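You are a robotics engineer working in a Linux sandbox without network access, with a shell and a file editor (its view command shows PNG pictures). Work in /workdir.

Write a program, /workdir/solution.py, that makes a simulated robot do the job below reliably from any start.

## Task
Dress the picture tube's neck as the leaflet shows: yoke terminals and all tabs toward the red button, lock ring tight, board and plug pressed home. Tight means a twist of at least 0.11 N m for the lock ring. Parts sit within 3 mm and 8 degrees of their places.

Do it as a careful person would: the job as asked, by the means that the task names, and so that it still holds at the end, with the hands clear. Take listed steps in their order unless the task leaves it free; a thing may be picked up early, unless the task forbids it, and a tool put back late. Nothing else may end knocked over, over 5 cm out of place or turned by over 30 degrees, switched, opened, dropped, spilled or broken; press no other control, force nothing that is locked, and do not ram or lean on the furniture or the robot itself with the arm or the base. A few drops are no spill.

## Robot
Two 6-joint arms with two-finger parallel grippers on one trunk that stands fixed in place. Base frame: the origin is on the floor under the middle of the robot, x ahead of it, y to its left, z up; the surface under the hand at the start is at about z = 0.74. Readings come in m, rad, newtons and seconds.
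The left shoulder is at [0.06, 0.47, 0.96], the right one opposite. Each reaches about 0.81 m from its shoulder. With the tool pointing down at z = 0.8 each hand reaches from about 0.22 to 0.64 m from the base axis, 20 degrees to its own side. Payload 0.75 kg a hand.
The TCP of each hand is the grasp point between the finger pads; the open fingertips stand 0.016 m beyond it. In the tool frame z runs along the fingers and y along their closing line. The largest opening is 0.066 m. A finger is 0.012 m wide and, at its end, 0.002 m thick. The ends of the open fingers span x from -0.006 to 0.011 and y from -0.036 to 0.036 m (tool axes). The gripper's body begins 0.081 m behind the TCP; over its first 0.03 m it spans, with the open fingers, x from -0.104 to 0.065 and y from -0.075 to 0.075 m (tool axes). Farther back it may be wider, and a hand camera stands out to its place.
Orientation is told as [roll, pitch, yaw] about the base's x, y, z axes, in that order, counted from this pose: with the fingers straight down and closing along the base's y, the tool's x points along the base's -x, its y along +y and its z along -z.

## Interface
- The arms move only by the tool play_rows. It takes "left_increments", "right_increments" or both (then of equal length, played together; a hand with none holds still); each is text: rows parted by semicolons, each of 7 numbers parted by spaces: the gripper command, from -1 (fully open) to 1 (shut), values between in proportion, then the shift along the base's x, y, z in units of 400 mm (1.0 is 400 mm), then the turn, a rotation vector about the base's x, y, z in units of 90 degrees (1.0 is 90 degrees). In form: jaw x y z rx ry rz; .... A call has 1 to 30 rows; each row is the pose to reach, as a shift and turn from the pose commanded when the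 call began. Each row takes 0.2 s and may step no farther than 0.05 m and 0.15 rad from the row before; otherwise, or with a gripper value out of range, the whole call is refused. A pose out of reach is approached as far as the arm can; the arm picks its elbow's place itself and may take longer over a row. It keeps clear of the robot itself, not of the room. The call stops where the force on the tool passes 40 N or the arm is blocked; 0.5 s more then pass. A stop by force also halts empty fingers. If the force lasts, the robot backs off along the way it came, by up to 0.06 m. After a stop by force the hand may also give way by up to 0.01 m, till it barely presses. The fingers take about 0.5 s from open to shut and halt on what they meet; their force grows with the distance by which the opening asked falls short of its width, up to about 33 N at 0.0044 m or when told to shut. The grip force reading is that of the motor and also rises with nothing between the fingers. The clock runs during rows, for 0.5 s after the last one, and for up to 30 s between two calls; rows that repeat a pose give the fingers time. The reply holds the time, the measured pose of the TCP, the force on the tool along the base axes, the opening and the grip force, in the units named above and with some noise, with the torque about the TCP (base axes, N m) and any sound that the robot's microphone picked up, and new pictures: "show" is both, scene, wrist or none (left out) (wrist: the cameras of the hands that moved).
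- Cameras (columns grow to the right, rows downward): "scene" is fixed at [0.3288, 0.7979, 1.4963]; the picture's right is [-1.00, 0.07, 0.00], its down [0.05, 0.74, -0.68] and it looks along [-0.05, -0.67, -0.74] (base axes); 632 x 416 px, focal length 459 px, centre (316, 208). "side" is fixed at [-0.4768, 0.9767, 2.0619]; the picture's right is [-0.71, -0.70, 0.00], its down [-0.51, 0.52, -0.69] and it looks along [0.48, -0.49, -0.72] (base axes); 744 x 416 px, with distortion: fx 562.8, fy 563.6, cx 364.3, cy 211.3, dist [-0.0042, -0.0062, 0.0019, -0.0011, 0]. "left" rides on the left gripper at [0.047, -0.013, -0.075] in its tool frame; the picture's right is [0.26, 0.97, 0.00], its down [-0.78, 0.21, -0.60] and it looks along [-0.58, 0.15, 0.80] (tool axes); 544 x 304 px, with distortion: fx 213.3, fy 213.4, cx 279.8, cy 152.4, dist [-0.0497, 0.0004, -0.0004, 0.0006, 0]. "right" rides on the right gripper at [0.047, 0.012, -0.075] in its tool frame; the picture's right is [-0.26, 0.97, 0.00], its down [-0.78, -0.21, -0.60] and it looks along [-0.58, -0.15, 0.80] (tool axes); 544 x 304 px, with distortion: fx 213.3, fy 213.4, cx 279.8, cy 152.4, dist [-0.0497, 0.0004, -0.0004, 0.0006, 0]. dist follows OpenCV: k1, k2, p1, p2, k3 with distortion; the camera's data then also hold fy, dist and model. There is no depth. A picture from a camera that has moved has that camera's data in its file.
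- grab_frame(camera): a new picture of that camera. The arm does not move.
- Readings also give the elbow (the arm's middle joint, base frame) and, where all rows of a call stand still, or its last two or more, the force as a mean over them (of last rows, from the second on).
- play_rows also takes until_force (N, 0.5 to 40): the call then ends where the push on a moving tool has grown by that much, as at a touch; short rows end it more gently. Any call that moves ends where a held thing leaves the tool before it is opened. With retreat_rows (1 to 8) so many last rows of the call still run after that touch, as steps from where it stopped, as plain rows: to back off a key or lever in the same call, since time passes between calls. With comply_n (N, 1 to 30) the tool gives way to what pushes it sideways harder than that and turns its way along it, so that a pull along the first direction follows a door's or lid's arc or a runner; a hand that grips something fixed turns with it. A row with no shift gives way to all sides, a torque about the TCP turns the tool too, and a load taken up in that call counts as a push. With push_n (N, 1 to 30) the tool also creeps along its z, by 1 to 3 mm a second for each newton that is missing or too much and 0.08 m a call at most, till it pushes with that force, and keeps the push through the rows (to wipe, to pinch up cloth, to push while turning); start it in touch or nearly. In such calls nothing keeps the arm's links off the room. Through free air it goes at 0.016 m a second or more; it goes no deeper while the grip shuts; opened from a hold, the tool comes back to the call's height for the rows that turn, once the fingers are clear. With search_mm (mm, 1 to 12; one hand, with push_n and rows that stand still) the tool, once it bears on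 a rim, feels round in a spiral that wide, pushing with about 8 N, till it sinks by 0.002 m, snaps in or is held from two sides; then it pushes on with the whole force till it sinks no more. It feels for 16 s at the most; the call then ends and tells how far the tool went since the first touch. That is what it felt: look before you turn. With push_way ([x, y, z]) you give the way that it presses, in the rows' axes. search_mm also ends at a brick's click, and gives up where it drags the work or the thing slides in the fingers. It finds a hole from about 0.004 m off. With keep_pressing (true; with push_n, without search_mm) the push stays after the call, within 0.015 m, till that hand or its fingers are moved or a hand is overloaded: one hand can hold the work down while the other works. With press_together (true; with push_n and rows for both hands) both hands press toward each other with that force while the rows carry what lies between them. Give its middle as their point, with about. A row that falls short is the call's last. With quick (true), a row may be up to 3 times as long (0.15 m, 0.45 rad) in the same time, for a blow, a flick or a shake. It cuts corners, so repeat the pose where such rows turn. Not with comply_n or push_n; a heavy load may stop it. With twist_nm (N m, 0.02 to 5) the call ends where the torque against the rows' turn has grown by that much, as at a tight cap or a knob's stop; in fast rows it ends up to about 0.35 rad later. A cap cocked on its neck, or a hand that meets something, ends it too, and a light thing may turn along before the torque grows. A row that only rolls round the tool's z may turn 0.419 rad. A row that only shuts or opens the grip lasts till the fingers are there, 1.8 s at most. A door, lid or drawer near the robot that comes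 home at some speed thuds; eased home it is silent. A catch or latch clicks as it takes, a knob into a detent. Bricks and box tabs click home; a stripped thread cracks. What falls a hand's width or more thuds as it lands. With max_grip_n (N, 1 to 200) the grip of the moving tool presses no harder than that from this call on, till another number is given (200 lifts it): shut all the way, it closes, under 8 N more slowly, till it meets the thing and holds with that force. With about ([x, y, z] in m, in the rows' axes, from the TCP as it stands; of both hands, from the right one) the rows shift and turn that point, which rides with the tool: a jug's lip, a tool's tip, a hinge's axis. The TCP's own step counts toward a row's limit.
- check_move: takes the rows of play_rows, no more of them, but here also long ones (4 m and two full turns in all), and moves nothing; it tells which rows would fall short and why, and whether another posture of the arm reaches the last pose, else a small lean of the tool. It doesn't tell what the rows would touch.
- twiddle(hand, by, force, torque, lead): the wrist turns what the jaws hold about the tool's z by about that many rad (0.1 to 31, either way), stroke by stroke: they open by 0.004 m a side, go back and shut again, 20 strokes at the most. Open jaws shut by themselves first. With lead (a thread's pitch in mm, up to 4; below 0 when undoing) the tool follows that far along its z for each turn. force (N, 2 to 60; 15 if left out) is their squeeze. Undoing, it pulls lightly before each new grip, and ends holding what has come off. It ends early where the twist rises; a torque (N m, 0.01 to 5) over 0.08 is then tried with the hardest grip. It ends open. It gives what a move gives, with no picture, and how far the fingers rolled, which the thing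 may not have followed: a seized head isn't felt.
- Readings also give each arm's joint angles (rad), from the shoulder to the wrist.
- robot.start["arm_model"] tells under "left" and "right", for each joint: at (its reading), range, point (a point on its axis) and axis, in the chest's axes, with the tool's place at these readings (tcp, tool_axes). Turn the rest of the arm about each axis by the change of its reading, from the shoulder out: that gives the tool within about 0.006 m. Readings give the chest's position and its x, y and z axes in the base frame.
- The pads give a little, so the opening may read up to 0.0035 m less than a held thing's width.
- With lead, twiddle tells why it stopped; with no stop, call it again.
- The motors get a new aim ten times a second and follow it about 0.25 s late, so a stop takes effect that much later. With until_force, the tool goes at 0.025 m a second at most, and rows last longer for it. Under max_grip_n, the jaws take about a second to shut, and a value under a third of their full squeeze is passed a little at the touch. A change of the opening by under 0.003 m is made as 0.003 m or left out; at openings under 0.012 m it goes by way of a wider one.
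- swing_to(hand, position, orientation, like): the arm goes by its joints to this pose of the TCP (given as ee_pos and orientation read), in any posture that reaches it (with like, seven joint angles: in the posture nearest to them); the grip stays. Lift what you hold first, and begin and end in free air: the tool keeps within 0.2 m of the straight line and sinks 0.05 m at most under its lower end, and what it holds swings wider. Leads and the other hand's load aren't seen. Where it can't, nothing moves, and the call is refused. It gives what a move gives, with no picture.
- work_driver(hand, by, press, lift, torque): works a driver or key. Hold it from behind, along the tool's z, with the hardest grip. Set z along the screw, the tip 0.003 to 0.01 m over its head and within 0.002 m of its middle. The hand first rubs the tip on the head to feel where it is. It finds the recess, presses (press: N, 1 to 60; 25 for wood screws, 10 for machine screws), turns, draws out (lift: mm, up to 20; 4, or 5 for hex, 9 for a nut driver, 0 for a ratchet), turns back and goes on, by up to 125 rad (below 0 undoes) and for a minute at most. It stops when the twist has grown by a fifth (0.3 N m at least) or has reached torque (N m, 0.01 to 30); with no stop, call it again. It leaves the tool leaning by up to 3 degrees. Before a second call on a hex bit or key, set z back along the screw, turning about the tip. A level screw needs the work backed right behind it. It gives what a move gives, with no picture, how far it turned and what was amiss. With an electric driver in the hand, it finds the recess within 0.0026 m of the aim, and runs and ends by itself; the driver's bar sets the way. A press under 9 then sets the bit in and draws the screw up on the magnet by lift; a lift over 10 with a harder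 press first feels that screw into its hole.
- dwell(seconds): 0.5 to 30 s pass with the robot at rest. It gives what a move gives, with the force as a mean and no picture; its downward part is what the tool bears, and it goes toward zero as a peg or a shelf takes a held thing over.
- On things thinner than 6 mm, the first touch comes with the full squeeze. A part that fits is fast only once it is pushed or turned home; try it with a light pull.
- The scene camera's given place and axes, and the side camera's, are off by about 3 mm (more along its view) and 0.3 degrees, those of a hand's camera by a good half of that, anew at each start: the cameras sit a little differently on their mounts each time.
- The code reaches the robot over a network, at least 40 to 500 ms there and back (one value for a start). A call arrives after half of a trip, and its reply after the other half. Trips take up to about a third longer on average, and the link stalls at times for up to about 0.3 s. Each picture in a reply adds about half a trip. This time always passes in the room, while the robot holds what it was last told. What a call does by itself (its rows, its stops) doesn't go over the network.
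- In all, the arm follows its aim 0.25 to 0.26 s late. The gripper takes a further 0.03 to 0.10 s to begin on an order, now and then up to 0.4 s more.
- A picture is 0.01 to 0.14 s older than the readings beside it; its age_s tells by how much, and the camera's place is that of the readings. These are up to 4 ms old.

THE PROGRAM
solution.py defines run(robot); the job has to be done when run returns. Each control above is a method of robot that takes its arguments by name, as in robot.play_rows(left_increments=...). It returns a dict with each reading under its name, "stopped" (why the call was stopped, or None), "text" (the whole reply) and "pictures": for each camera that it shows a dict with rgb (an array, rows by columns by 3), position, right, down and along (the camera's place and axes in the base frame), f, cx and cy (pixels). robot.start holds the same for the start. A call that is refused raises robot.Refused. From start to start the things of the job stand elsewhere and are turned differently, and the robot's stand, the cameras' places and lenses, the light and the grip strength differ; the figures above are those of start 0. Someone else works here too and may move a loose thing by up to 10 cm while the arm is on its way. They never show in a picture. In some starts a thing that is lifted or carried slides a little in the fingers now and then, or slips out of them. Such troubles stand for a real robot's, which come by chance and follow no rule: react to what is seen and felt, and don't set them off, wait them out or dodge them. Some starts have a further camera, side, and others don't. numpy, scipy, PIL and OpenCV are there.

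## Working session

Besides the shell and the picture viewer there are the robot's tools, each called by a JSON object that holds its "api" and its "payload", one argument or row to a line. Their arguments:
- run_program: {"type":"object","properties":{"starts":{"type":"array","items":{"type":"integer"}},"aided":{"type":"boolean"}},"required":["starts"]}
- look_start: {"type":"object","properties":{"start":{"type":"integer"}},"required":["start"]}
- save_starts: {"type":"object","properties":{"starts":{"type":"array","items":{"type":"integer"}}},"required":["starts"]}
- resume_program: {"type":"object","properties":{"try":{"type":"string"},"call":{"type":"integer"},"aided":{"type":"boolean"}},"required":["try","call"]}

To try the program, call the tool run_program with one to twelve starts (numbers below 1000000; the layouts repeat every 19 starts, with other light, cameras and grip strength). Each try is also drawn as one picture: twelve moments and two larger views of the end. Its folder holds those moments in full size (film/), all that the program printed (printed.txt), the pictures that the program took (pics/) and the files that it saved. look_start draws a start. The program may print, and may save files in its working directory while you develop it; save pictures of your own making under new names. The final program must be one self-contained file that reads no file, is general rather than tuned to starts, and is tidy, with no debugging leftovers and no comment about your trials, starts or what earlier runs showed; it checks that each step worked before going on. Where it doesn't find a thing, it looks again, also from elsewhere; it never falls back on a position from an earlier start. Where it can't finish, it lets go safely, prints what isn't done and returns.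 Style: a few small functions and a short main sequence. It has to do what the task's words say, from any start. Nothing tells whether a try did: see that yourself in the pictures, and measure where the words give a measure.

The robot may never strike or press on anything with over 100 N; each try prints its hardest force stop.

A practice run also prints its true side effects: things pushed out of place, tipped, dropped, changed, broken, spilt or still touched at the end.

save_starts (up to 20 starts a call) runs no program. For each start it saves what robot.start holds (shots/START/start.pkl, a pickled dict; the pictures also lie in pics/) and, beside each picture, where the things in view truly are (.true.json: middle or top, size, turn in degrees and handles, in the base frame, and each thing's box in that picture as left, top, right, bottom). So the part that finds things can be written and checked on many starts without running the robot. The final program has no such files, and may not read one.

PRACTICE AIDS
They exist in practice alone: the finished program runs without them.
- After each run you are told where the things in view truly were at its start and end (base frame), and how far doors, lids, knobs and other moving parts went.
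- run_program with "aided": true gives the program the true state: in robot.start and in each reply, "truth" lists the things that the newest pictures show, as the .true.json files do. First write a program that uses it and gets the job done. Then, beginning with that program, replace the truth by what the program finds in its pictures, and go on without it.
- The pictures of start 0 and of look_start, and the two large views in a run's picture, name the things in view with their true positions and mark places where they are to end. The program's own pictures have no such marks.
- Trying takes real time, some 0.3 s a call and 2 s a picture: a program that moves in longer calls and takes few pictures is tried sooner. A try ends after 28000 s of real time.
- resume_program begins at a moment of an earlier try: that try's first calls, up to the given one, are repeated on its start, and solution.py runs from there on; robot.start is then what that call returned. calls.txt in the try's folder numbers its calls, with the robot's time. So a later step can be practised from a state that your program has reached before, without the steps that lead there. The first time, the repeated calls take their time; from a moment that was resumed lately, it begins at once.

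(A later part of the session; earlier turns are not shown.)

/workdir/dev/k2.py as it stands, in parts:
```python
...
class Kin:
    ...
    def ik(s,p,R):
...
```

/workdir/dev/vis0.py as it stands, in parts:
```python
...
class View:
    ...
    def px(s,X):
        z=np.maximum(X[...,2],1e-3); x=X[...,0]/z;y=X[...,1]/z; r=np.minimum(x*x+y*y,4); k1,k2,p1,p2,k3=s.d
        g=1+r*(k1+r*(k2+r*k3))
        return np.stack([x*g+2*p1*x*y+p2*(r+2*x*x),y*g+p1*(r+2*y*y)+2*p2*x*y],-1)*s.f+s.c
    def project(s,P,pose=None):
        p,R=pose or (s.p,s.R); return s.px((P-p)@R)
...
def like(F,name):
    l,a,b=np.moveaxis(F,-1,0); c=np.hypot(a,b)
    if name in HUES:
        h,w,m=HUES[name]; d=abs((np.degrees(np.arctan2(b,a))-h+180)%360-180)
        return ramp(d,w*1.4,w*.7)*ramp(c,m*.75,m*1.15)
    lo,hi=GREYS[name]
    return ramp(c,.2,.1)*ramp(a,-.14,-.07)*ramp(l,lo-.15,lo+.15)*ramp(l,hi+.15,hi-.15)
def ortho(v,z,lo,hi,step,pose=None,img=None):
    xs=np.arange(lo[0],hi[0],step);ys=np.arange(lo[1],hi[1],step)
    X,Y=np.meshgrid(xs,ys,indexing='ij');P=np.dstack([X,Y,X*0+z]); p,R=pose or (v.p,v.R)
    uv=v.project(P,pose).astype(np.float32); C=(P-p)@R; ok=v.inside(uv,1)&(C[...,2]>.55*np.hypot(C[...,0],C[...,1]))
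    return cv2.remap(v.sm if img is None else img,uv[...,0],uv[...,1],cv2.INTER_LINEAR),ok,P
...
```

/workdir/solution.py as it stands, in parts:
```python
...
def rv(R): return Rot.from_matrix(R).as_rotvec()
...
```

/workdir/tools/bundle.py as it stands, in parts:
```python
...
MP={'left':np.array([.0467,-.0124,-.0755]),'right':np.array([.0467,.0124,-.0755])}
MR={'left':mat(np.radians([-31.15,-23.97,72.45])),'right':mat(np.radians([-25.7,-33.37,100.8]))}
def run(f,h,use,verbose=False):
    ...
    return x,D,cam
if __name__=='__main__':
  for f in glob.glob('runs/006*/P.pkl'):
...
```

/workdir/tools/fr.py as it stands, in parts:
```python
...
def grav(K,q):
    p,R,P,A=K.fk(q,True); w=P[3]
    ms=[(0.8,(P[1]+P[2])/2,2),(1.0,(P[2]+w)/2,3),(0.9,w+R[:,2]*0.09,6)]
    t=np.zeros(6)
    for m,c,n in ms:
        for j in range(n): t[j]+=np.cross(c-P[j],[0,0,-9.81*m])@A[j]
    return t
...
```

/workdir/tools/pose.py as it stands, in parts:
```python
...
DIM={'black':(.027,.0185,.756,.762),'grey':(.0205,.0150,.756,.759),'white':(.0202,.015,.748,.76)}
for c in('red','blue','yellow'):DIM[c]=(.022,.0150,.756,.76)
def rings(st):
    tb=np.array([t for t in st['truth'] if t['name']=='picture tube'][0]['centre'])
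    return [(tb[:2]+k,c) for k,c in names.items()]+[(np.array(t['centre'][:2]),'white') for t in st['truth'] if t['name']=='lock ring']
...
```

```bash
cd /workdir; sed -i "s/^DIM=.*/DIM={'black':(.0275,.019,.756,.762),'grey':(.02075,.0152,.756,.759),'white':(.0207,.0152,.748,.76)}/; s/DIM\[c\]=(.022,.0150/DIM[c]=(.0226,.0152/" tools/pose.py; export OMP_NUM_THREADS=1 OPENBLAS_NUM_THREADS=1; python3 tools/pose.py runs/006_start1/L.pkl > v/o1.txt & python3 tools/pose.py runs/006_start8/L.pkl | head -30 | awk '{printf "%s ", $6}'; wait; echo; python3 tools/bundle.py | grep -v "^     \(k\|cam\)"
```

```text
0.23 0.22 0.23 0.23 0.25 0.19 0.20 0.22 0.14 0.20 0.22 0.21 0.18 0.19 0.21 0.16 0.23 0.16 0.26 0.20  
start1 left 10 j+cam med 0.575
start1 left 10 j+cam+sag med 0.480 
     j [ 26.1 -45.5  72.4 -25.5 -81.6  16.1] 
     sag [  0.    1.8  -6.3  29.9 -15.3  -0. ] 
start1 left 10 j+cam+sag+base med 0.279
start1 left 10 j+cam+sag+base+tool med 0.278
start1 left 10 j+cam+sag+base+tool+play med 0.258
start1 left 10 j+cam+sag+base+tool+play+gsign+intr med 0.253 
     j [ 10.  -12.2   7.6 -30.8 -58.3   0.6] 
     sag [-0.   1.2 -1.8 -1.4 -0.   0. ] 
     base [-12.8  -1.8  -5.2   3.2  -3.2  -1.5] 
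     tool [-0.7  0.5 -0.5 -0.4 -6.4 -0.9] 
     play [-0.8  0.5  0.   0.9  0.9  1.2] 
     gsign [-0.  -1.8  1.2 -0.  -0.8 -0. ] 
     intr [-0.3  1.4  0.1] 
start1 right 19 j+cam med 0.223
start1 right 19 j+cam+sag med 0.223 
     j [  6.8  -2.4   6.8 -17.6  -8.4 -18.9] 
     sag [-0.   0.5 -1.1 -0.6  3.5  0. ] 
start1 right 19 j+cam+sag+base med 0.211
start1 right 19 j+cam+sag+base+tool med 0.210
start1 right 19 j+cam+sag+base+tool+play med 0.213
start1 right 19 j+cam+sag+base+tool+play+gsign+intr med 0.206 
     j [  7.    6.    4.6 -16.3 -10.7  -6.9] 
     sag [ 0.   0.3  0.  12.1  9.3  0. ] 
     base [ -0.9   0.9   0.6   0.6 -15.1   1.1] 
     tool [ -1.8   1.1   1.1  -0.4  -0.6 -10.1] 
     play [-0.3  0.  -0.1 -0.6 -0.1 -0.4] 
     gsign [-0.   0.9  0.7 -0.6 -0.6 -0. ] 
     intr [-0.6 -0.3  1.2] 
start8 left 13 j+cam med 0.319
start8 left 13 j+cam+sag med 0.299 
     j [-10.   -1.6  -0.1  28.5 -11.9  14. ] 
     sag [  0.   -0.    3.4  -3.9 -10.5   0. ] 
start8 left 13 j+cam+sag+base med 0.288
start8 left 13 j+cam+sag+base+tool med 0.287
start8 left 13 j+cam+sag+base+tool+play med 0.265
start8 left 13 j+cam+sag+base+tool+play+gsign+intr med 0.258 
     j [-6.6 -8.2  7.5 29.4 -5.8  5.6] 
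     sag [ 0.  -0.5  0.4  1.2 -6.   0. ] 
     base [ 0.6  1.1 -3.7  3.7  3.   1. ] 
     tool [ 0.2 -0.  -2.5 -0.4 -7.7 -8.2] 
     play [-0.6 -0.3 -0.1  0.6 -0.2  0.1] 
     gsign [ 0.  -1.3  1.2 -2.  -0.6 -0. ] 
     intr [-0.8  0.9  1.2] 
start8 right 22 j+cam med 0.469
start8 right 22 j+cam+sag med 0.466 
     j [-28.5  16.4 -32.5  33.6  73.7  25.7] 
     sag [-0.   0.1  0.  -4.2  5.1  0. ] 
start8 right 22 j+cam+sag+base med 0.321
start8 right 22 j+cam+sag+base+tool med 0.320
start8 right 22 j+cam+sag+base+tool+play med 0.304
start8 right 22 j+cam+sag+base+tool+play+gsign+intr med 0.300 
     j [-5.8 -6.9  6.6 40.4 69.  16.6] 
     sag [-0.   0.4 -3.1  1.3 22.6 -0. ] 
     base [11.5 -3.1 -5.7  5.4 -3.5 -0.9] 
     tool [-0.4  0.5 -1.6  0.2 -1.6 26.6] 
     play [-0.5 -0.6 -0.1 -0.2 -0.7  0. ] 
     gsign [-0.  -1.1  1.  -0.4 -3.7  0. ] 
     intr [-0.4  0.8  1.1] 
```

```bash
cd /workdir
cat > tools/tube.py <<'E'
import sys
sys.path.insert(0,'tools');sys.path.insert(0,'dev')
from bundle import *
def views(f,h):
    x,D,cam=run(f,h,['j','cam','base']); st,L=pickle.load(open(f.replace('P.pkl','L.pkl'),'rb')); K=Kin(h);V=[]
    tb=np.array([t for t in st['truth'] if t['name']=='picture tube'][0]['centre'])*[1,1,0]
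    for a in [a for a in L if a[0]==h and a[3]]:
        v=View(a[3]); R=v.R@MR[h].T; q=K.ik(v.p-R@MP[h],R); v.p,v.R=cam(x,(v,q,grav(K,q),0,np.zeros(6),0)); v.p=v.p-tb; V.append(v)
    return V
if __name__=='__main__':
    V=[]
    for f in('runs/006_start8/P.pkl','runs/006_start1/P.pkl'):
        for h in('left','right'): V+=views(f,h)
    pickle.dump(V,open('v/V.pkl','wb'))
E
python3 tools/tube.py; cat > tools/vt.py <<'E'
import sys
sys.path.insert(0,'tools');sys.path.insert(0,'dev')
from vis0 import *
def grid(im,lo,step,tick=.01):
    for ax in(0,1):
        for t in np.arange(np.ceil(lo[ax]/tick)*tick,lo[ax]+im.shape[ax]*step,tick):
            i=int(round((t-lo[ax])/step))
            if i>=im.shape[ax]: continue
            if ax==0: im[i,::6]=(0,255,255); cv2.putText(im,f'{t*1e3:.0f}',(0,i),0,.35,(0,255,255))
            else: im[::6,i]=(0,255,255); cv2.putText(im,f'{t*1e3:.0f}',(i,10),0,.35,(0,255,255))
    return im
def side(v,c,z0,z1,w,step,tick=.01):
    d=(np.r_[c[:2],0]-v.p)*[1,1,0];d/=np.linalg.norm(d);u=np.cross(d,[0,0,1])
    Z,U=np.meshgrid(np.arange(-z1,-z0,step),np.arange(-w,w,step),indexing='ij');P=np.r_[c[:2],0]+U[...,None]*u-Z[...,None]*np.array([0,0,1])
    uv=v.project(P).astype(np.float32); im=cv2.remap(v.rgb,uv[...,0],uv[...,1],cv2.INTER_CUBIC)
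    return grid(np.clip(im*1.3,0,255).astype(np.uint8)[:,:,::-1].copy(),(-z1,-w),step,tick)
def top(v,c,z,w,step,tick=.01):
    lo=np.array(c[:2])-w; im,ok,P=ortho(v,z,lo,lo+2*w,step,img=v.rgb)
    return grid(np.clip(im*1.3,0,255).astype(np.uint8)[:,:,::-1].copy(),lo-np.array(c[:2]),step,tick)
E
python3 - <<'E'
import sys
sys.path.insert(0,'tools');sys.path.insert(0,'dev')
from vt import *
V=pickle.load(open('v/V.pkl','rb'))
ims=[]
for k in (24,25,26,27,28,29,54,55,56,57,58,59,84,85,86,87,88,89):
    v=V[k]; im=cv2.resize(v.rgb.astype(np.uint8)[:170,120:420,::-1],None,fx=1,fy=1).copy(); cv2.putText(im,str(k),(3,14),0,.5,(0,255,255)); ims.append(im)
cv2.imwrite('v/a.png',np.vstack([np.hstack(ims[i:i+6]) for i in(0,6,12)]))
E
```

```text
start8 left 13 j+cam+base med 0.297
start8 right 22 j+cam+base med 0.330
start1 left 10 j+cam+base med 0.287
start1 right 19 j+cam+base med 0.214
```

View /workdir/v/a.png

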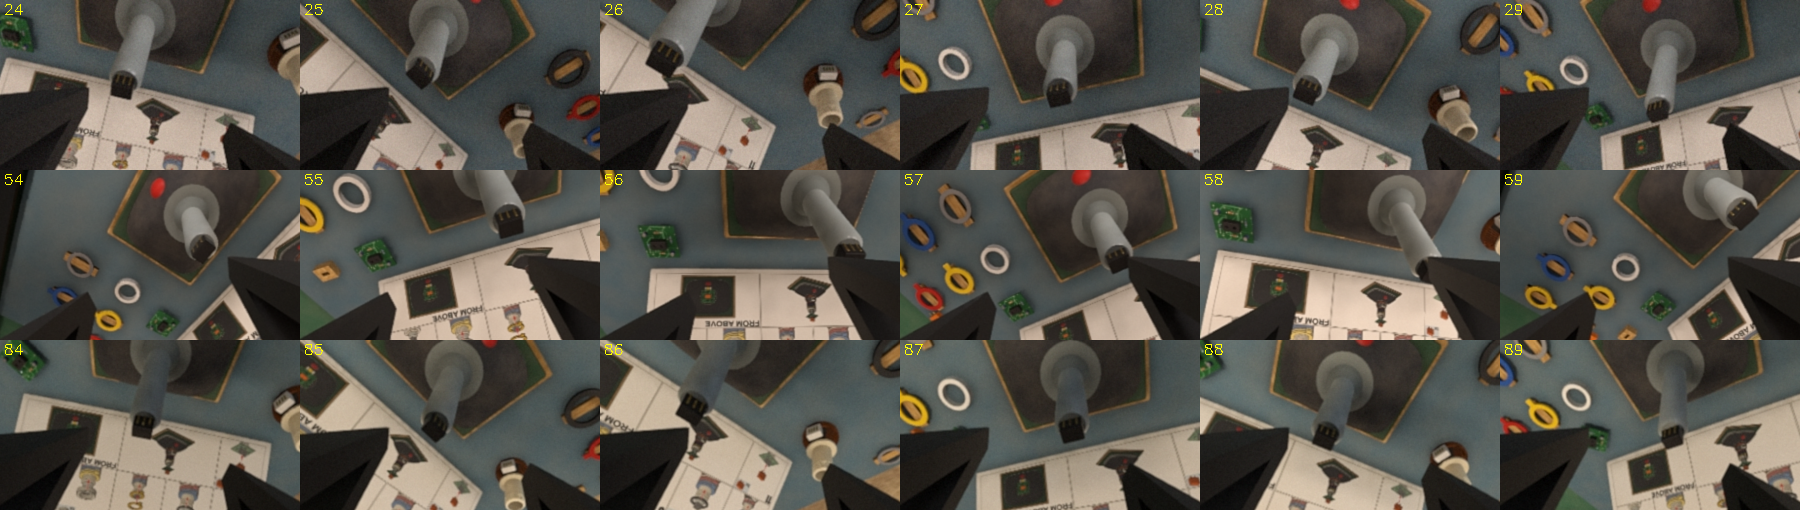

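```bash
cd /workdir; mkdir -p src; cat > src/10_geom.py <<'E'
import itertools

import cv2
import numpy as np
from scipy.optimize import least_squares
from scipy.spatial.transform import Rotation

MM = 0.001
DEG = np.pi / 180
X, Y, Z = np.eye(3)


class Trouble(Exception):
    """A step did not work out."""


# ---------------------------------------------------------------- geometry

def rot(vector):
    """Rotation matrix of a rotation vector."""
    return cv2.Rodrigues(np.asarray(vector, float))[0]


def rotvec(matrix):
    return Rotation.from_matrix(matrix).as_rotvec()


def frame(origin=(0, 0, 0), axes=np.eye(3)):
    pose = np.eye(4)
    pose[:3, :3], pose[:3, 3] = axes, origin
    return pose


def upright(origin, yaw=0.0):
    return frame(origin, rot(yaw * Z))


def inverse(pose):
    return frame(-pose[:3, :3].T @ pose[:3, 3], pose[:3, :3].T)


def apply(pose, points):
    return np.asarray(points) @ pose[:3, :3].T + pose[:3, 3]


def shifted(pose, shift):
    return frame(pose[:3, 3] + shift, pose[:3, :3])


def nudged(pose, change):
    """The pose shifted and turned (six numbers) in its own axes."""
    return pose @ frame(change[:3], rot(change[3:6]))


def between(a, b, share):
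    turn = rotvec(b[:3, :3] @ a[:3, :3].T)
    return frame(a[:3, 3] + share * (b[:3, 3] - a[:3, 3]), rot(share * turn) @ a[:3, :3])


def gap(a, b):
    """Distance and angle between two poses."""
    return np.linalg.norm(a[:3, 3] - b[:3, 3]), np.linalg.norm(rotvec(a[:3, :3] @ b[:3, :3].T))


def unit(v):
    return v / (np.linalg.norm(v, axis=-1, keepdims=True) + 1e-12)


def wrap(angle):
    return (angle + np.pi) % (2 * np.pi) - np.pi


def heading(pose):
    return np.arctan2(pose[1, 0], pose[0, 0])


def slant(pose):
    """Angle between a pose's z axis and the vertical."""
    return np.arccos(np.clip(pose[2, 2], -1, 1))


def ramp(value, zero, one):
    return np.clip((value - zero) / (one - zero), 0, 1)


def hand_axes(yaw, lean=0.0):
    """Tool axes with the fingers down, then leant so that they point along the yaw."""
    return rot(yaw * Z) @ rot((np.pi - lean) * Y)


E
cat > src/20_arm.py <<'E'
# ---------------------------------------------------------------- the arms

JOINTS = [0, 1, 3, 4, 5, 6]
OPEN = 0.066
FINGERTIP = 0.016
DEAD_BAND = np.array([8.0, 20.0, 15.0, 5.0, 7.0, 11.0]) * MM
# Spread of the reading errors: joint zeros, sag of three joints, base shift, camera mount.
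ERROR_SPREAD = np.array([12, 15, 15, 40, 50, 40, 8, 6, 3, 12, 12, 12, 1.5, 1.5, 1.5, 3, 3, 3]) * MM


class Arm:
    """One arm: its kinematics, the errors of its readings, and moves that allow for joint friction."""

    def __init__(self, robot, name):
        self.robot, self.name = robot, name
        model = robot.start["arm_model"][name]
        points = np.array(model["point"])[JOINTS]
        self.side = np.sign(model["axis"][0][2])
        self.shoulder = points[1] + robot.start["chest position"]
        self.upper = np.linalg.norm(points[2] - points[1])
        self.fore = np.linalg.norm(points[4] - points[2])
        self.hand = np.linalg.norm(model["tcp"] - points[4])
        self.crank = np.arccos(unit(points[2] - points[1])[2] * 1.0)
        self.crank = np.pi / 2 - np.arctan2(points[2, 2] - points[1, 2], self.outward(model, points)) - model["at"][1]
        self.limits = np.array(model["range"])[JOINTS].T
        self.errors = np.zeros(len(ERROR_SPREAD))
        self.jaw = -1.0
        self.read(robot.start)
        self.mount = inverse(self.forward(np.array(model["at"])[JOINTS])) @ camera_pose(robot.start["pictures"][name])
        self.band = DEAD_BAND.copy()
        self.forget_aim()

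    def outward(self, model, points):
        bearing = self.side * model["at"][0]
        return (points[2] - points[1]) @ [np.cos(bearing), np.sin(bearing), 0]

    def links(self, q):
        """Elbow, wrist and tool axes at joint angles q."""
        swivel = rot(self.side * q[0] * Z)
        elbow = self.shoulder + self.upper * (swivel @ rot((q[1] + self.crank) * Y))[:, 2]
        forearm = swivel @ rot((q[1] + q[2]) * Y)
        axes = forearm @ rot(self.side * q[3] * Z) @ rot(q[4] * Y) @ rot(self.side * q[5] * Z)
        return elbow, elbow + self.fore * forearm[:, 2], axes

    def forward(self, q):
        _, wrist, axes = self.links(q)
        return frame(wrist + self.hand * axes[:, 2], axes)

    def backward(self, pose):
        """Joint angles (elbow up) for a tool pose; None if it is too far."""
        w = pose[:3, 3] - self.hand * pose[:3, 2] - self.shoulder
        c = (w @ w - self.upper ** 2 - self.fore ** 2) / (2 * self.upper * self.fore)
        if abs(c) > 1:
            return None
        bend, bearing = np.arccos(c), np.arctan2(w[1], w[0])
        rise = np.arctan2(np.hypot(w[0], w[1]), w[2]) - np.arctan2(self.fore * np.sin(bend), self.upper + self.fore * c)
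        m = (rot(bearing * Z) @ rot((rise + bend) * Y)).T @ pose[:3, :3]
        return np.array([self.side * bearing, rise - self.crank, bend + self.crank,
                         self.side * np.arctan2(m[1, 2], m[0, 2]), np.arccos(np.clip(m[2, 2], -1, 1)),
                         self.side * np.arctan2(m[2, 1], -m[2, 0])])

    def offsets(self, q, errors):
        sag = errors[6:9] * [np.sin(q[1] + self.crank), np.sin(q[1] + q[2]), np.sin(q[1] + q[2] + q[4])]
        return errors[:6] + [0, sag[0], sag[1], 0, sag[2], 0]

    def tool_at(self, q, errors=None):
        """Where the tool truly is when the joints read q."""
        errors = self.errors if errors is None else errors
        return shifted(self.forward(q + self.offsets(q, errors)), errors[9:12])

    def eye(self, errors=None):
        """The camera's pose in the tool frame."""
        errors = self.errors if errors is None else errors
        return frame(errors[12:15], rot(errors[15:18])) @ self.mount

    def joints_for(self, pose, margin=0.06):
        """The readings at which the tool is truly at the pose; None if it cannot get there."""
        q = self.backward(shifted(pose, -self.errors[9:12]))
        if q is None:
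            return None
        q = q - self.offsets(q - self.errors[:6], self.errors)
        fits = (q > self.limits[0] + margin).all() and (q < self.limits[1] - margin).all()
        return q if fits and q[2] > self.crank + 3 * margin and q[4] > 2 * margin else None

    @property
    def pose(self):
        return self.tool_at(self.q)

    def read(self, reply):
        self.reply = reply
        axes = Rotation.from_euler("xyz", reply[self.name + "_orientation"]).as_matrix() @ hand_axes(0)
        self.q = np.array(reply[self.name + "_joint angles"])[JOINTS]
        self.width = reply[self.name + "_gripper_width"]
        self.force = np.array(reply[self.name + "_force"])

    def forget_aim(self):
        """After a stop or a built-in skill the commanded pose is only known roughly."""
        self.aim = self.q.copy()
        self.lag_up, self.lag_down = self.band / 2, -self.band / 2

    def play(self, aims, **options):
        start = self.forward(self.aim)
        rows = []
        for aim in aims:
            pose = self.forward(aim)
            rows.append([self.jaw, *(pose[:3, 3] - start[:3, 3]) / 0.4,
                         *rotvec(pose[:3, :3] @ start[:3, :3].T) / (np.pi / 2)])
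        text = ";".join(" ".join(f"{value:.6f}" for value in row) for row in rows)
        self.read(self.robot.play_rows(**{self.name + "_increments": text}, **options))
        self.aim = aims[-1]
        if self.reply["stopped"] or "push_n" in options:
            self.forget_aim()
        return not self.reply["stopped"]

    def follow(self, path, rest=1, **options):
        """Go through these joint readings, aiming past each by the friction's dead band."""
        start, last, lag = self.q, self.q, self.aim - self.q
        was, way, aims = lag, np.zeros(6), []
        for q in path:
            step = np.sign(q - last) * (abs(q - last) > 0.7 * MM)
            way, last = np.where(step, step, way), np.where(step, q, last)
            lag = np.where(step > 0, self.lag_up, np.where(step < 0, self.lag_down, lag))
            aims.append(last + lag)
        aims += aims[-1:] * rest
        for first in range(0, len(aims), 30):
            if not self.play(aims[first:first + 30], **options):
                return False
        self.learn_band(self.q - start, way, was)
        return True

    def learn_band(self, moved, way, was):
        lag = self.aim - self.q
        up, down = (way > 0) & (moved > MM), (way < 0) & (moved < -MM)
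        turned = (abs(moved) < 0.04) & (up & (was <= self.lag_down + MM) | down & (was >= self.lag_up - MM))
        self.band = np.where(turned, np.clip((self.band + abs(lag - was)) / 2, DEAD_BAND / 2, DEAD_BAND * 2), self.band)
        up |= (lag > self.lag_up) & ~down | (way > 0) & (abs(moved) > 0.04)
        down |= (lag < self.lag_down) & ~up | (way < 0) & (abs(moved) > 0.04)
        self.lag_up = np.where(up, lag, np.where(down, lag + self.band, self.lag_up))
        self.lag_down = self.lag_up - self.band

    def line(self, goal, step):
        """Joint readings along the straight way to a pose."""
        here = self.pose
        distance, angle = gap(here, goal)
        count = int(max(distance / step, angle / 0.1)) + 1
        path = [self.joints_for(between(here, goal, (i + 1) / count), 0.02) for i in range(count)]
        if any(q is None for q in path):
            raise Trouble(f"the {self.name} arm cannot reach that far")
        return path

    def go(self, goal, step=0.02, **options):
        return self.follow(self.line(goal, step), **options)

    def settle(self, goal, within=0.8 * MM, tries=6):
        """Go to a pose and correct until the readings agree with it."""
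        for _ in range(tries):
            distance, angle = gap(self.pose, goal)
            if distance < within and angle < within * 12:
                return True
            if not self.go(goal):
                return False
        return gap(self.pose, goal)[0] < 3 * within

    def swing(self, goal):
        """Go by the joints to these readings."""
        count = 1
        while True:
            path = np.linspace(self.q, goal, count + 1)
            steps = np.array([gap(self.forward(a), self.forward(b)) for a, b in zip(path, path[1:])])
            if (steps < [0.028, 0.11]).all():
                return self.follow(path[1:], rest=0)
            count = max(count + 1, int(count * (steps / [0.028, 0.11]).max()))

    def grip(self, opening, newtons=200, rows=1):
        self.jaw = float(np.clip(1 - 2 * opening / OPEN, -1, 1))
        return self.play([self.aim] * rows, max_grip_n=newtons)

    def look(self):
        picture = self.robot.grab_frame(camera=self.name)["pictures"][self.name]
        q = self.backward(camera_pose(picture) @ inverse(self.mount))
        return View(picture, self, self.q if q is None else q)


def camera_pose(picture):
    axes = np.column_stack([picture["right"], picture["down"], picture["along"]])
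    return frame(picture["position"], Rotation.from_matrix(axes).as_matrix())


E
sed -i '/self.crank = np.arccos(unit/d; /axes = Rotation.from_euler("xyz", reply/d' src/20_arm.py
cat > dev/m1.py <<'E'
import pickle
class View:
    def __init__(s,pic,arm,q): s.pic=pic;s.q=q;s.arm=arm.name
def run(robot):
    np.set_printoptions(precision=1,suppress=True,linewidth=200)
    A={h:Arm(robot,h) for h in('left','right')}; out=[]
    cal=pickle.load(open('/workdir/v/cal8.pkl','rb'))
    for h,a in A.items():
        a.errors=cal[h]; print(a.crank,a.upper,a.fore,a.hand,a.mount[:3,3]*1e3)
    def shot(a,tag):
        v=a.look(); out.append((tag,a.name,v.pic,v.q,a.tool_at(v.q)@a.eye())); return v
    def visit(a,pose,tag):
        q=a.joints_for(pose)
        if q is None: print('no',tag); return
        a.swing(q); e=[]
        for i in range(5):
            d,an=gap(a.pose,pose); e.append(d*1e3)
            if d<.5*MM: break
            a.go(pose)
        v=shot(a,tag); print(tag,np.array(e),'true %.1f'%(gap(a.tool_at(v.q),pose)[0]*1e3),(v.q-a.q)*1e3,a.band*1e3)
    def aimed(pt,yaw,lean,off):
        R=hand_axes(yaw,lean); return frame(np.array(pt)-R@np.array(off),R)
    L,R=A['left'],A['right']; T=np.array([.375,0,0])
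    visit(R,frame((.3,-.35,1.03),hand_axes(0)),'park')
    visit(L,frame((.3,.2,1.03),hand_axes(0,.5)),'park')
    for yaw in(-.3,-.9,-1.5):
        visit(L,aimed(T+[0,0,.925],yaw,.9,(-.005,0,.05)),'neck')
        visit(L,aimed(T+[0,0,.925],yaw,.5,(.01,0,.035)),'neck')
    visit(L,aimed(T+[0,0,.88],-.7,.9,(-.005,0,.06)),'neck')
    visit(L,frame((.3,.2,1.0),hand_axes(0,.5)),'park')
    Yk=np.array([.384,.19,0])
    visit(L,aimed(Yk+[0,0,.83],-1.3,.0,(.02,0,.04)),'yoke')
    visit(L,aimed(Yk+[0,0,.83],0,-.2,(.03,0,.03)),'yoke')
    for yaw in(0,-.8,-1.5):
        visit(L,aimed(Yk+[0,0,.80],yaw,.75,(.01,0,.07)),'yoke')
    visit(L,frame((.3,.3,1.03),hand_axes(0,.2)),'park')
    for yaw in(0,.8,1.5):
        visit(R,aimed(T+[0,0,.925],yaw,.9,(-.005,0,.05)),'neck')
    visit(R,frame((.35,-.22,.98),hand_axes(0,.2)),'park')
    B=np.array([.455,-.18,.76])
    for yaw,lean in((0,0),(0,.7),(.8,.7),(1.5,.7),(1.5,0)):
        visit(R,aimed(B,yaw,lean,(.0,0,.045)),'board')
    visit(R,frame((.35,-.25,.9),hand_axes(0,.2)),'park')
    for yaw,lean in((0,0),(0,.6),(1.5,.6),(-1.2,.6),(-1.2,0)):
        visit(R,aimed((.404,-.335,.754),yaw,lean,(.0,0,.04)),'plug')
    pickle.dump(out,open('M.pkl','wb'))
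E
python3 - <<'E'
import sys
sys.path.insert(0,'tools');sys.path.insert(0,'dev')
from bundle import *
src=open('src/10_geom.py').read()+open('src/20_arm.py').read(); G={}; exec(src,G)
class Rb: start=pickle.load(open('shots/8/start.pkl','rb'))
cal={}
for h in('left','right'):
    x,D,cam=run('runs/006_start8/P.pkl',h,['j','cam','base']); a=G['Arm'](Rb,h)
    def res(e):
        o=[]
        for d in D:
            q=a.backward(G['frame'](d[0].p,d[0].R)@G['inverse'](a.mount)); C=a.tool_at(q,e)@a.eye(e); p,R=cam(x,d); o+=[(C[:3,3]-p)/2e-4,rv(C[:3,:3]@R.T)/1e-3]
        return np.r_[np.concatenate(o),e/G['ERROR_SPREAD']]
    r=least_squares(res,np.zeros(18)); cal[h]=r.x; print(r.x*1e3,np.std(r.fun),a.crank,a.mount[:3,3]*1e3)
pickle.dump(cal,open('v/cal8.pkl','wb'))
E
cat src/10_geom.py src/20_arm.py dev/m1.py > solution.py
```

```text
start8 left 13 j+cam+base med 0.297
[-5.3 -8.3  9.9 29.  -8.9 17.8 -0.8  3.   0.3  1.1  1.6 -0.4 -0.2  0.8  1.8 -0.7 -3.7 -0.1] 0.2937747262789029 0.1958924286862886 [ 46.1 -12.9 -75.5]
start8 right 22 j+cam+base med 0.330
[-7.9 -2.7 -6.3 40.9 64.2 41.1 -0.1 -0.1 -0.9 10.2 -3.8 -2.  -0.5  0.9  0.9 -1.3 -1.6  0.2] 0.7432047448609425 0.19593300476287245 [ 46.8  12.1 -75.5]
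```

{"api": "run_program", "payload": {
  "starts": [8]
}}

```text
start 8: the program crashed; ended at 186 s after 152 calls; force stops 1, the hardest at 56 N; side effects: none; picture: runs/007_start8/film.png
truly, at the start (base frame, m): rubber cushion middle [0.285, 0.16, 0.759], turned -90.0 degrees; deflection yoke middle [0.384, 0.19, 0.791], turned -45.0 degrees; magnet ring middle [0.365, -0.31, 0.758], turned -90.0 degrees; magnet ring middle [0.29, 0.24, 0.758], turned 90.0 degrees; spacer ring middle [0.37, 0.315, 0.757], turned -90.0 degrees; magnet ring middle [0.28, -0.235, 0.758], turned -90.0 degrees; magnet ring middle [0.28, 0.315, 0.758], turned -90.0 degrees; spacer ring middle [0.285, -0.16, 0.757], turned -90.0 degrees; magnet ring middle [0.29, -0.31, 0.758], turned 90.0 degrees; magnet ring middle [0.365, -0.235, 0.758], turned -90.0 degrees; lock ring middle [0.37, -0.16, 0.754], turned -90.0 degrees; neck board middle [0.455, -0.18, 0.76], turned -90.0 degrees; spark gap plug middle [0.404, -0.335, 0.754], turned 92.0 degrees; picture tube middle [0.375, 0.0, 0.841], turned -90.0 degrees; tube job board middle [0.44, 0.0, 0.752], turned -90.0 degrees; tube leaflet middle [0.601, 0.0, 0.881], turned -90.0 degrees
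truly, at the end (base frame, m): rubber cushion middle [0.285, 0.16, 0.759], turned -90.0 degrees; deflection yoke middle [0.385, 0.19, 0.791], turned -45.0 degrees; magnet ring middle [0.365, -0.31, 0.758], turned -90.0 degrees; magnet ring middle [0.29, 0.24, 0.758], turned 90.0 degrees; spacer ring middle [0.37, 0.315, 0.757], turned -90.0 degrees; magnet ring middle [0.28, -0.235, 0.758], turned -90.0 degrees; magnet ring middle [0.28, 0.315, 0.758], turned -90.0 degrees; spacer ring middle [0.285, -0.16, 0.757], turned -90.0 degrees; magnet ring middle [0.29, -0.31, 0.758], turned 90.0 degrees; magnet ring middle [0.347, -0.233, 0.754], turned -93.0 degrees; lock ring middle [0.34, -0.171, 0.754], turned -75.0 degrees; neck board middle [0.455, -0.18, 0.76], turned -90.0 degrees; spark gap plug middle [0.404, -0.335, 0.754], turned 92.0 degrees; tube job board middle [0.44, 0.0, 0.752], turned -90.0 degrees; picture tube middle [0.375, 0.0, 0.841], turned -90.0 degrees; tube leaflet middle [0.601, 0.0, 0.881], turned -90.0 degrees
 10.2  2.6  3.9  5.6]
neck [15.9  1.4  2.   1.7  0.8] true 1.4 [-1.9  0.2  2.2 -1.7 -2.5 -0.5] [ 7.9 20.1 10.2  2.6  3.6  7.9]
neck [5.5 1.3 1.7 0.8 0.7] true 3.0 [-3.8  4.  -1.1  2.2  0.7 -3.9] [ 7.9 20.2 10.7  3.1  3.5 11. ]
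neck [4.4 2.3 1.4 1.6 2.1] true 2.8 [-2.7  1.1  1.1 -0.7 -1.6 -3. ] [ 7.7 20.2 10.7  2.6  3.5  7.5]
neck [10.3  1.1  0.7  1.1  0.7] true 2.7 [-1.6  1.6  0.7 -6.9 -1.1  5.5] [ 7.1 21.9  9.1  2.5  3.5  5.5]
park [6.3 2.7 1.  0.6 0.8] true 0.7 [-1.8  0.1  1.1 -0.9 -1.1  0.5] [ 7.1 18.4 12.2  3.5  4.5  5.5]
yoke [3.3 2.5 1.8 1.7 0.9] true 2.3 [-2.2  2.  -0.9 -2.4 -1.1 -1.1] [ 7.1 18.4  7.5  2.5  6.2  6.4]
yoke [2.9 1.1 1.1 0.6 1.1] true 1.5 [-0.9 -0.8  0.8 -0.2 -0.6 -1.1] [ 7.1 18.4  7.5  2.5  3.5  8.9]
yoke [6.4 0.6 2.2 0.8 0.8] true 2.0 [-1.   1.7  0.3 -1.3 -0.9  2.6] [ 7.1 19.4  7.5  2.5  3.5  8.9]
yoke [3.  2.  0.3] true 1.2 [-3.5  3.1 -0.6  5.9  3.9 -8.6] [ 7.8 18.4  7.5  2.5  3.5  8.9]
yoke [20.4  2.3  1.1  0.5  0.5] true 2.4 [-2.4  2.3 -3.3 -0.3 -0.2 -3.5] [ 7.8 19.1  7.5  4.5  5.5 11.4]
park [8.4 1.7 1.7 2.1 0.8] true 0.5 [-1.9  1.6 -0.3  0.5  0.6 -0.8] [ 8.8 15.6  9.3  4.5  3.5  8.3]
neck [9.6 2.6 3.2 2.  0.2] true 0.5 [-0.3  0.4  0.1  0.7 -2.   0.6] [ 5.9 14.  15.1  4.   3.5  6.4]
neck [5.9 1.3 2.3 1.4 3.5] true 2.6 [ 0.3  1.  -0.2  7.   0.4 -8.8] [ 5.4 14.  14.2  4.   3.5 18.2]
neck [11.4  4.   1.2  0.6  1.4] true 2.1 [-0.1 -1.1  1.4 -1.4  0.8 -1.5] [ 5.4 18.5 15.7  3.2  3.5  8.2]
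park [8.9 1.1 1.1 3.2 1. ] true 1.1 [-0.1  1.5 -0.1  0.4 -0.8 -1.1] [ 8.  18.5 14.9  2.5  3.5  6.9]
board [4.9 1.1 2.6 1.9 2.9] true 2.6 [ 0.3  0.3 -0.5 -0.3  1.  -1. ] [ 8.  18.5 13.9  2.5  3.5  6.9]
board [6.1 1.8 0.6 1.6 0.9] true 1.4 [-0.   0.1  0.4 -1.5 -0.3  0.7] [ 8.  22.  13.4  3.1  4.5  5.5]
Traceback (most recent call last):
  File "solution.py", line 318, in run
    visit(R,aimed(B,yaw,lean,(.0,0,.045)),'board')
    ~~~~~^^^^^^^^^^^^^^^^^^^^^^^^^^^^^^^^^^^^^^^^^
  File "solution.py", line 295, in visit
    a.go(pose)
    ~~~~^^^^^^
  File "solution.py", line 240, in go
    return self.follow(self.line(goal, step), **options)
                       ~~~~~~~~~^^^^^^^^^^^^
  File "solution.py", line 236, in line
    raise Trouble(f"the {self.name} arm cannot reach that far")
<run_path>.Trouble: the right arm cannot reach that far
```

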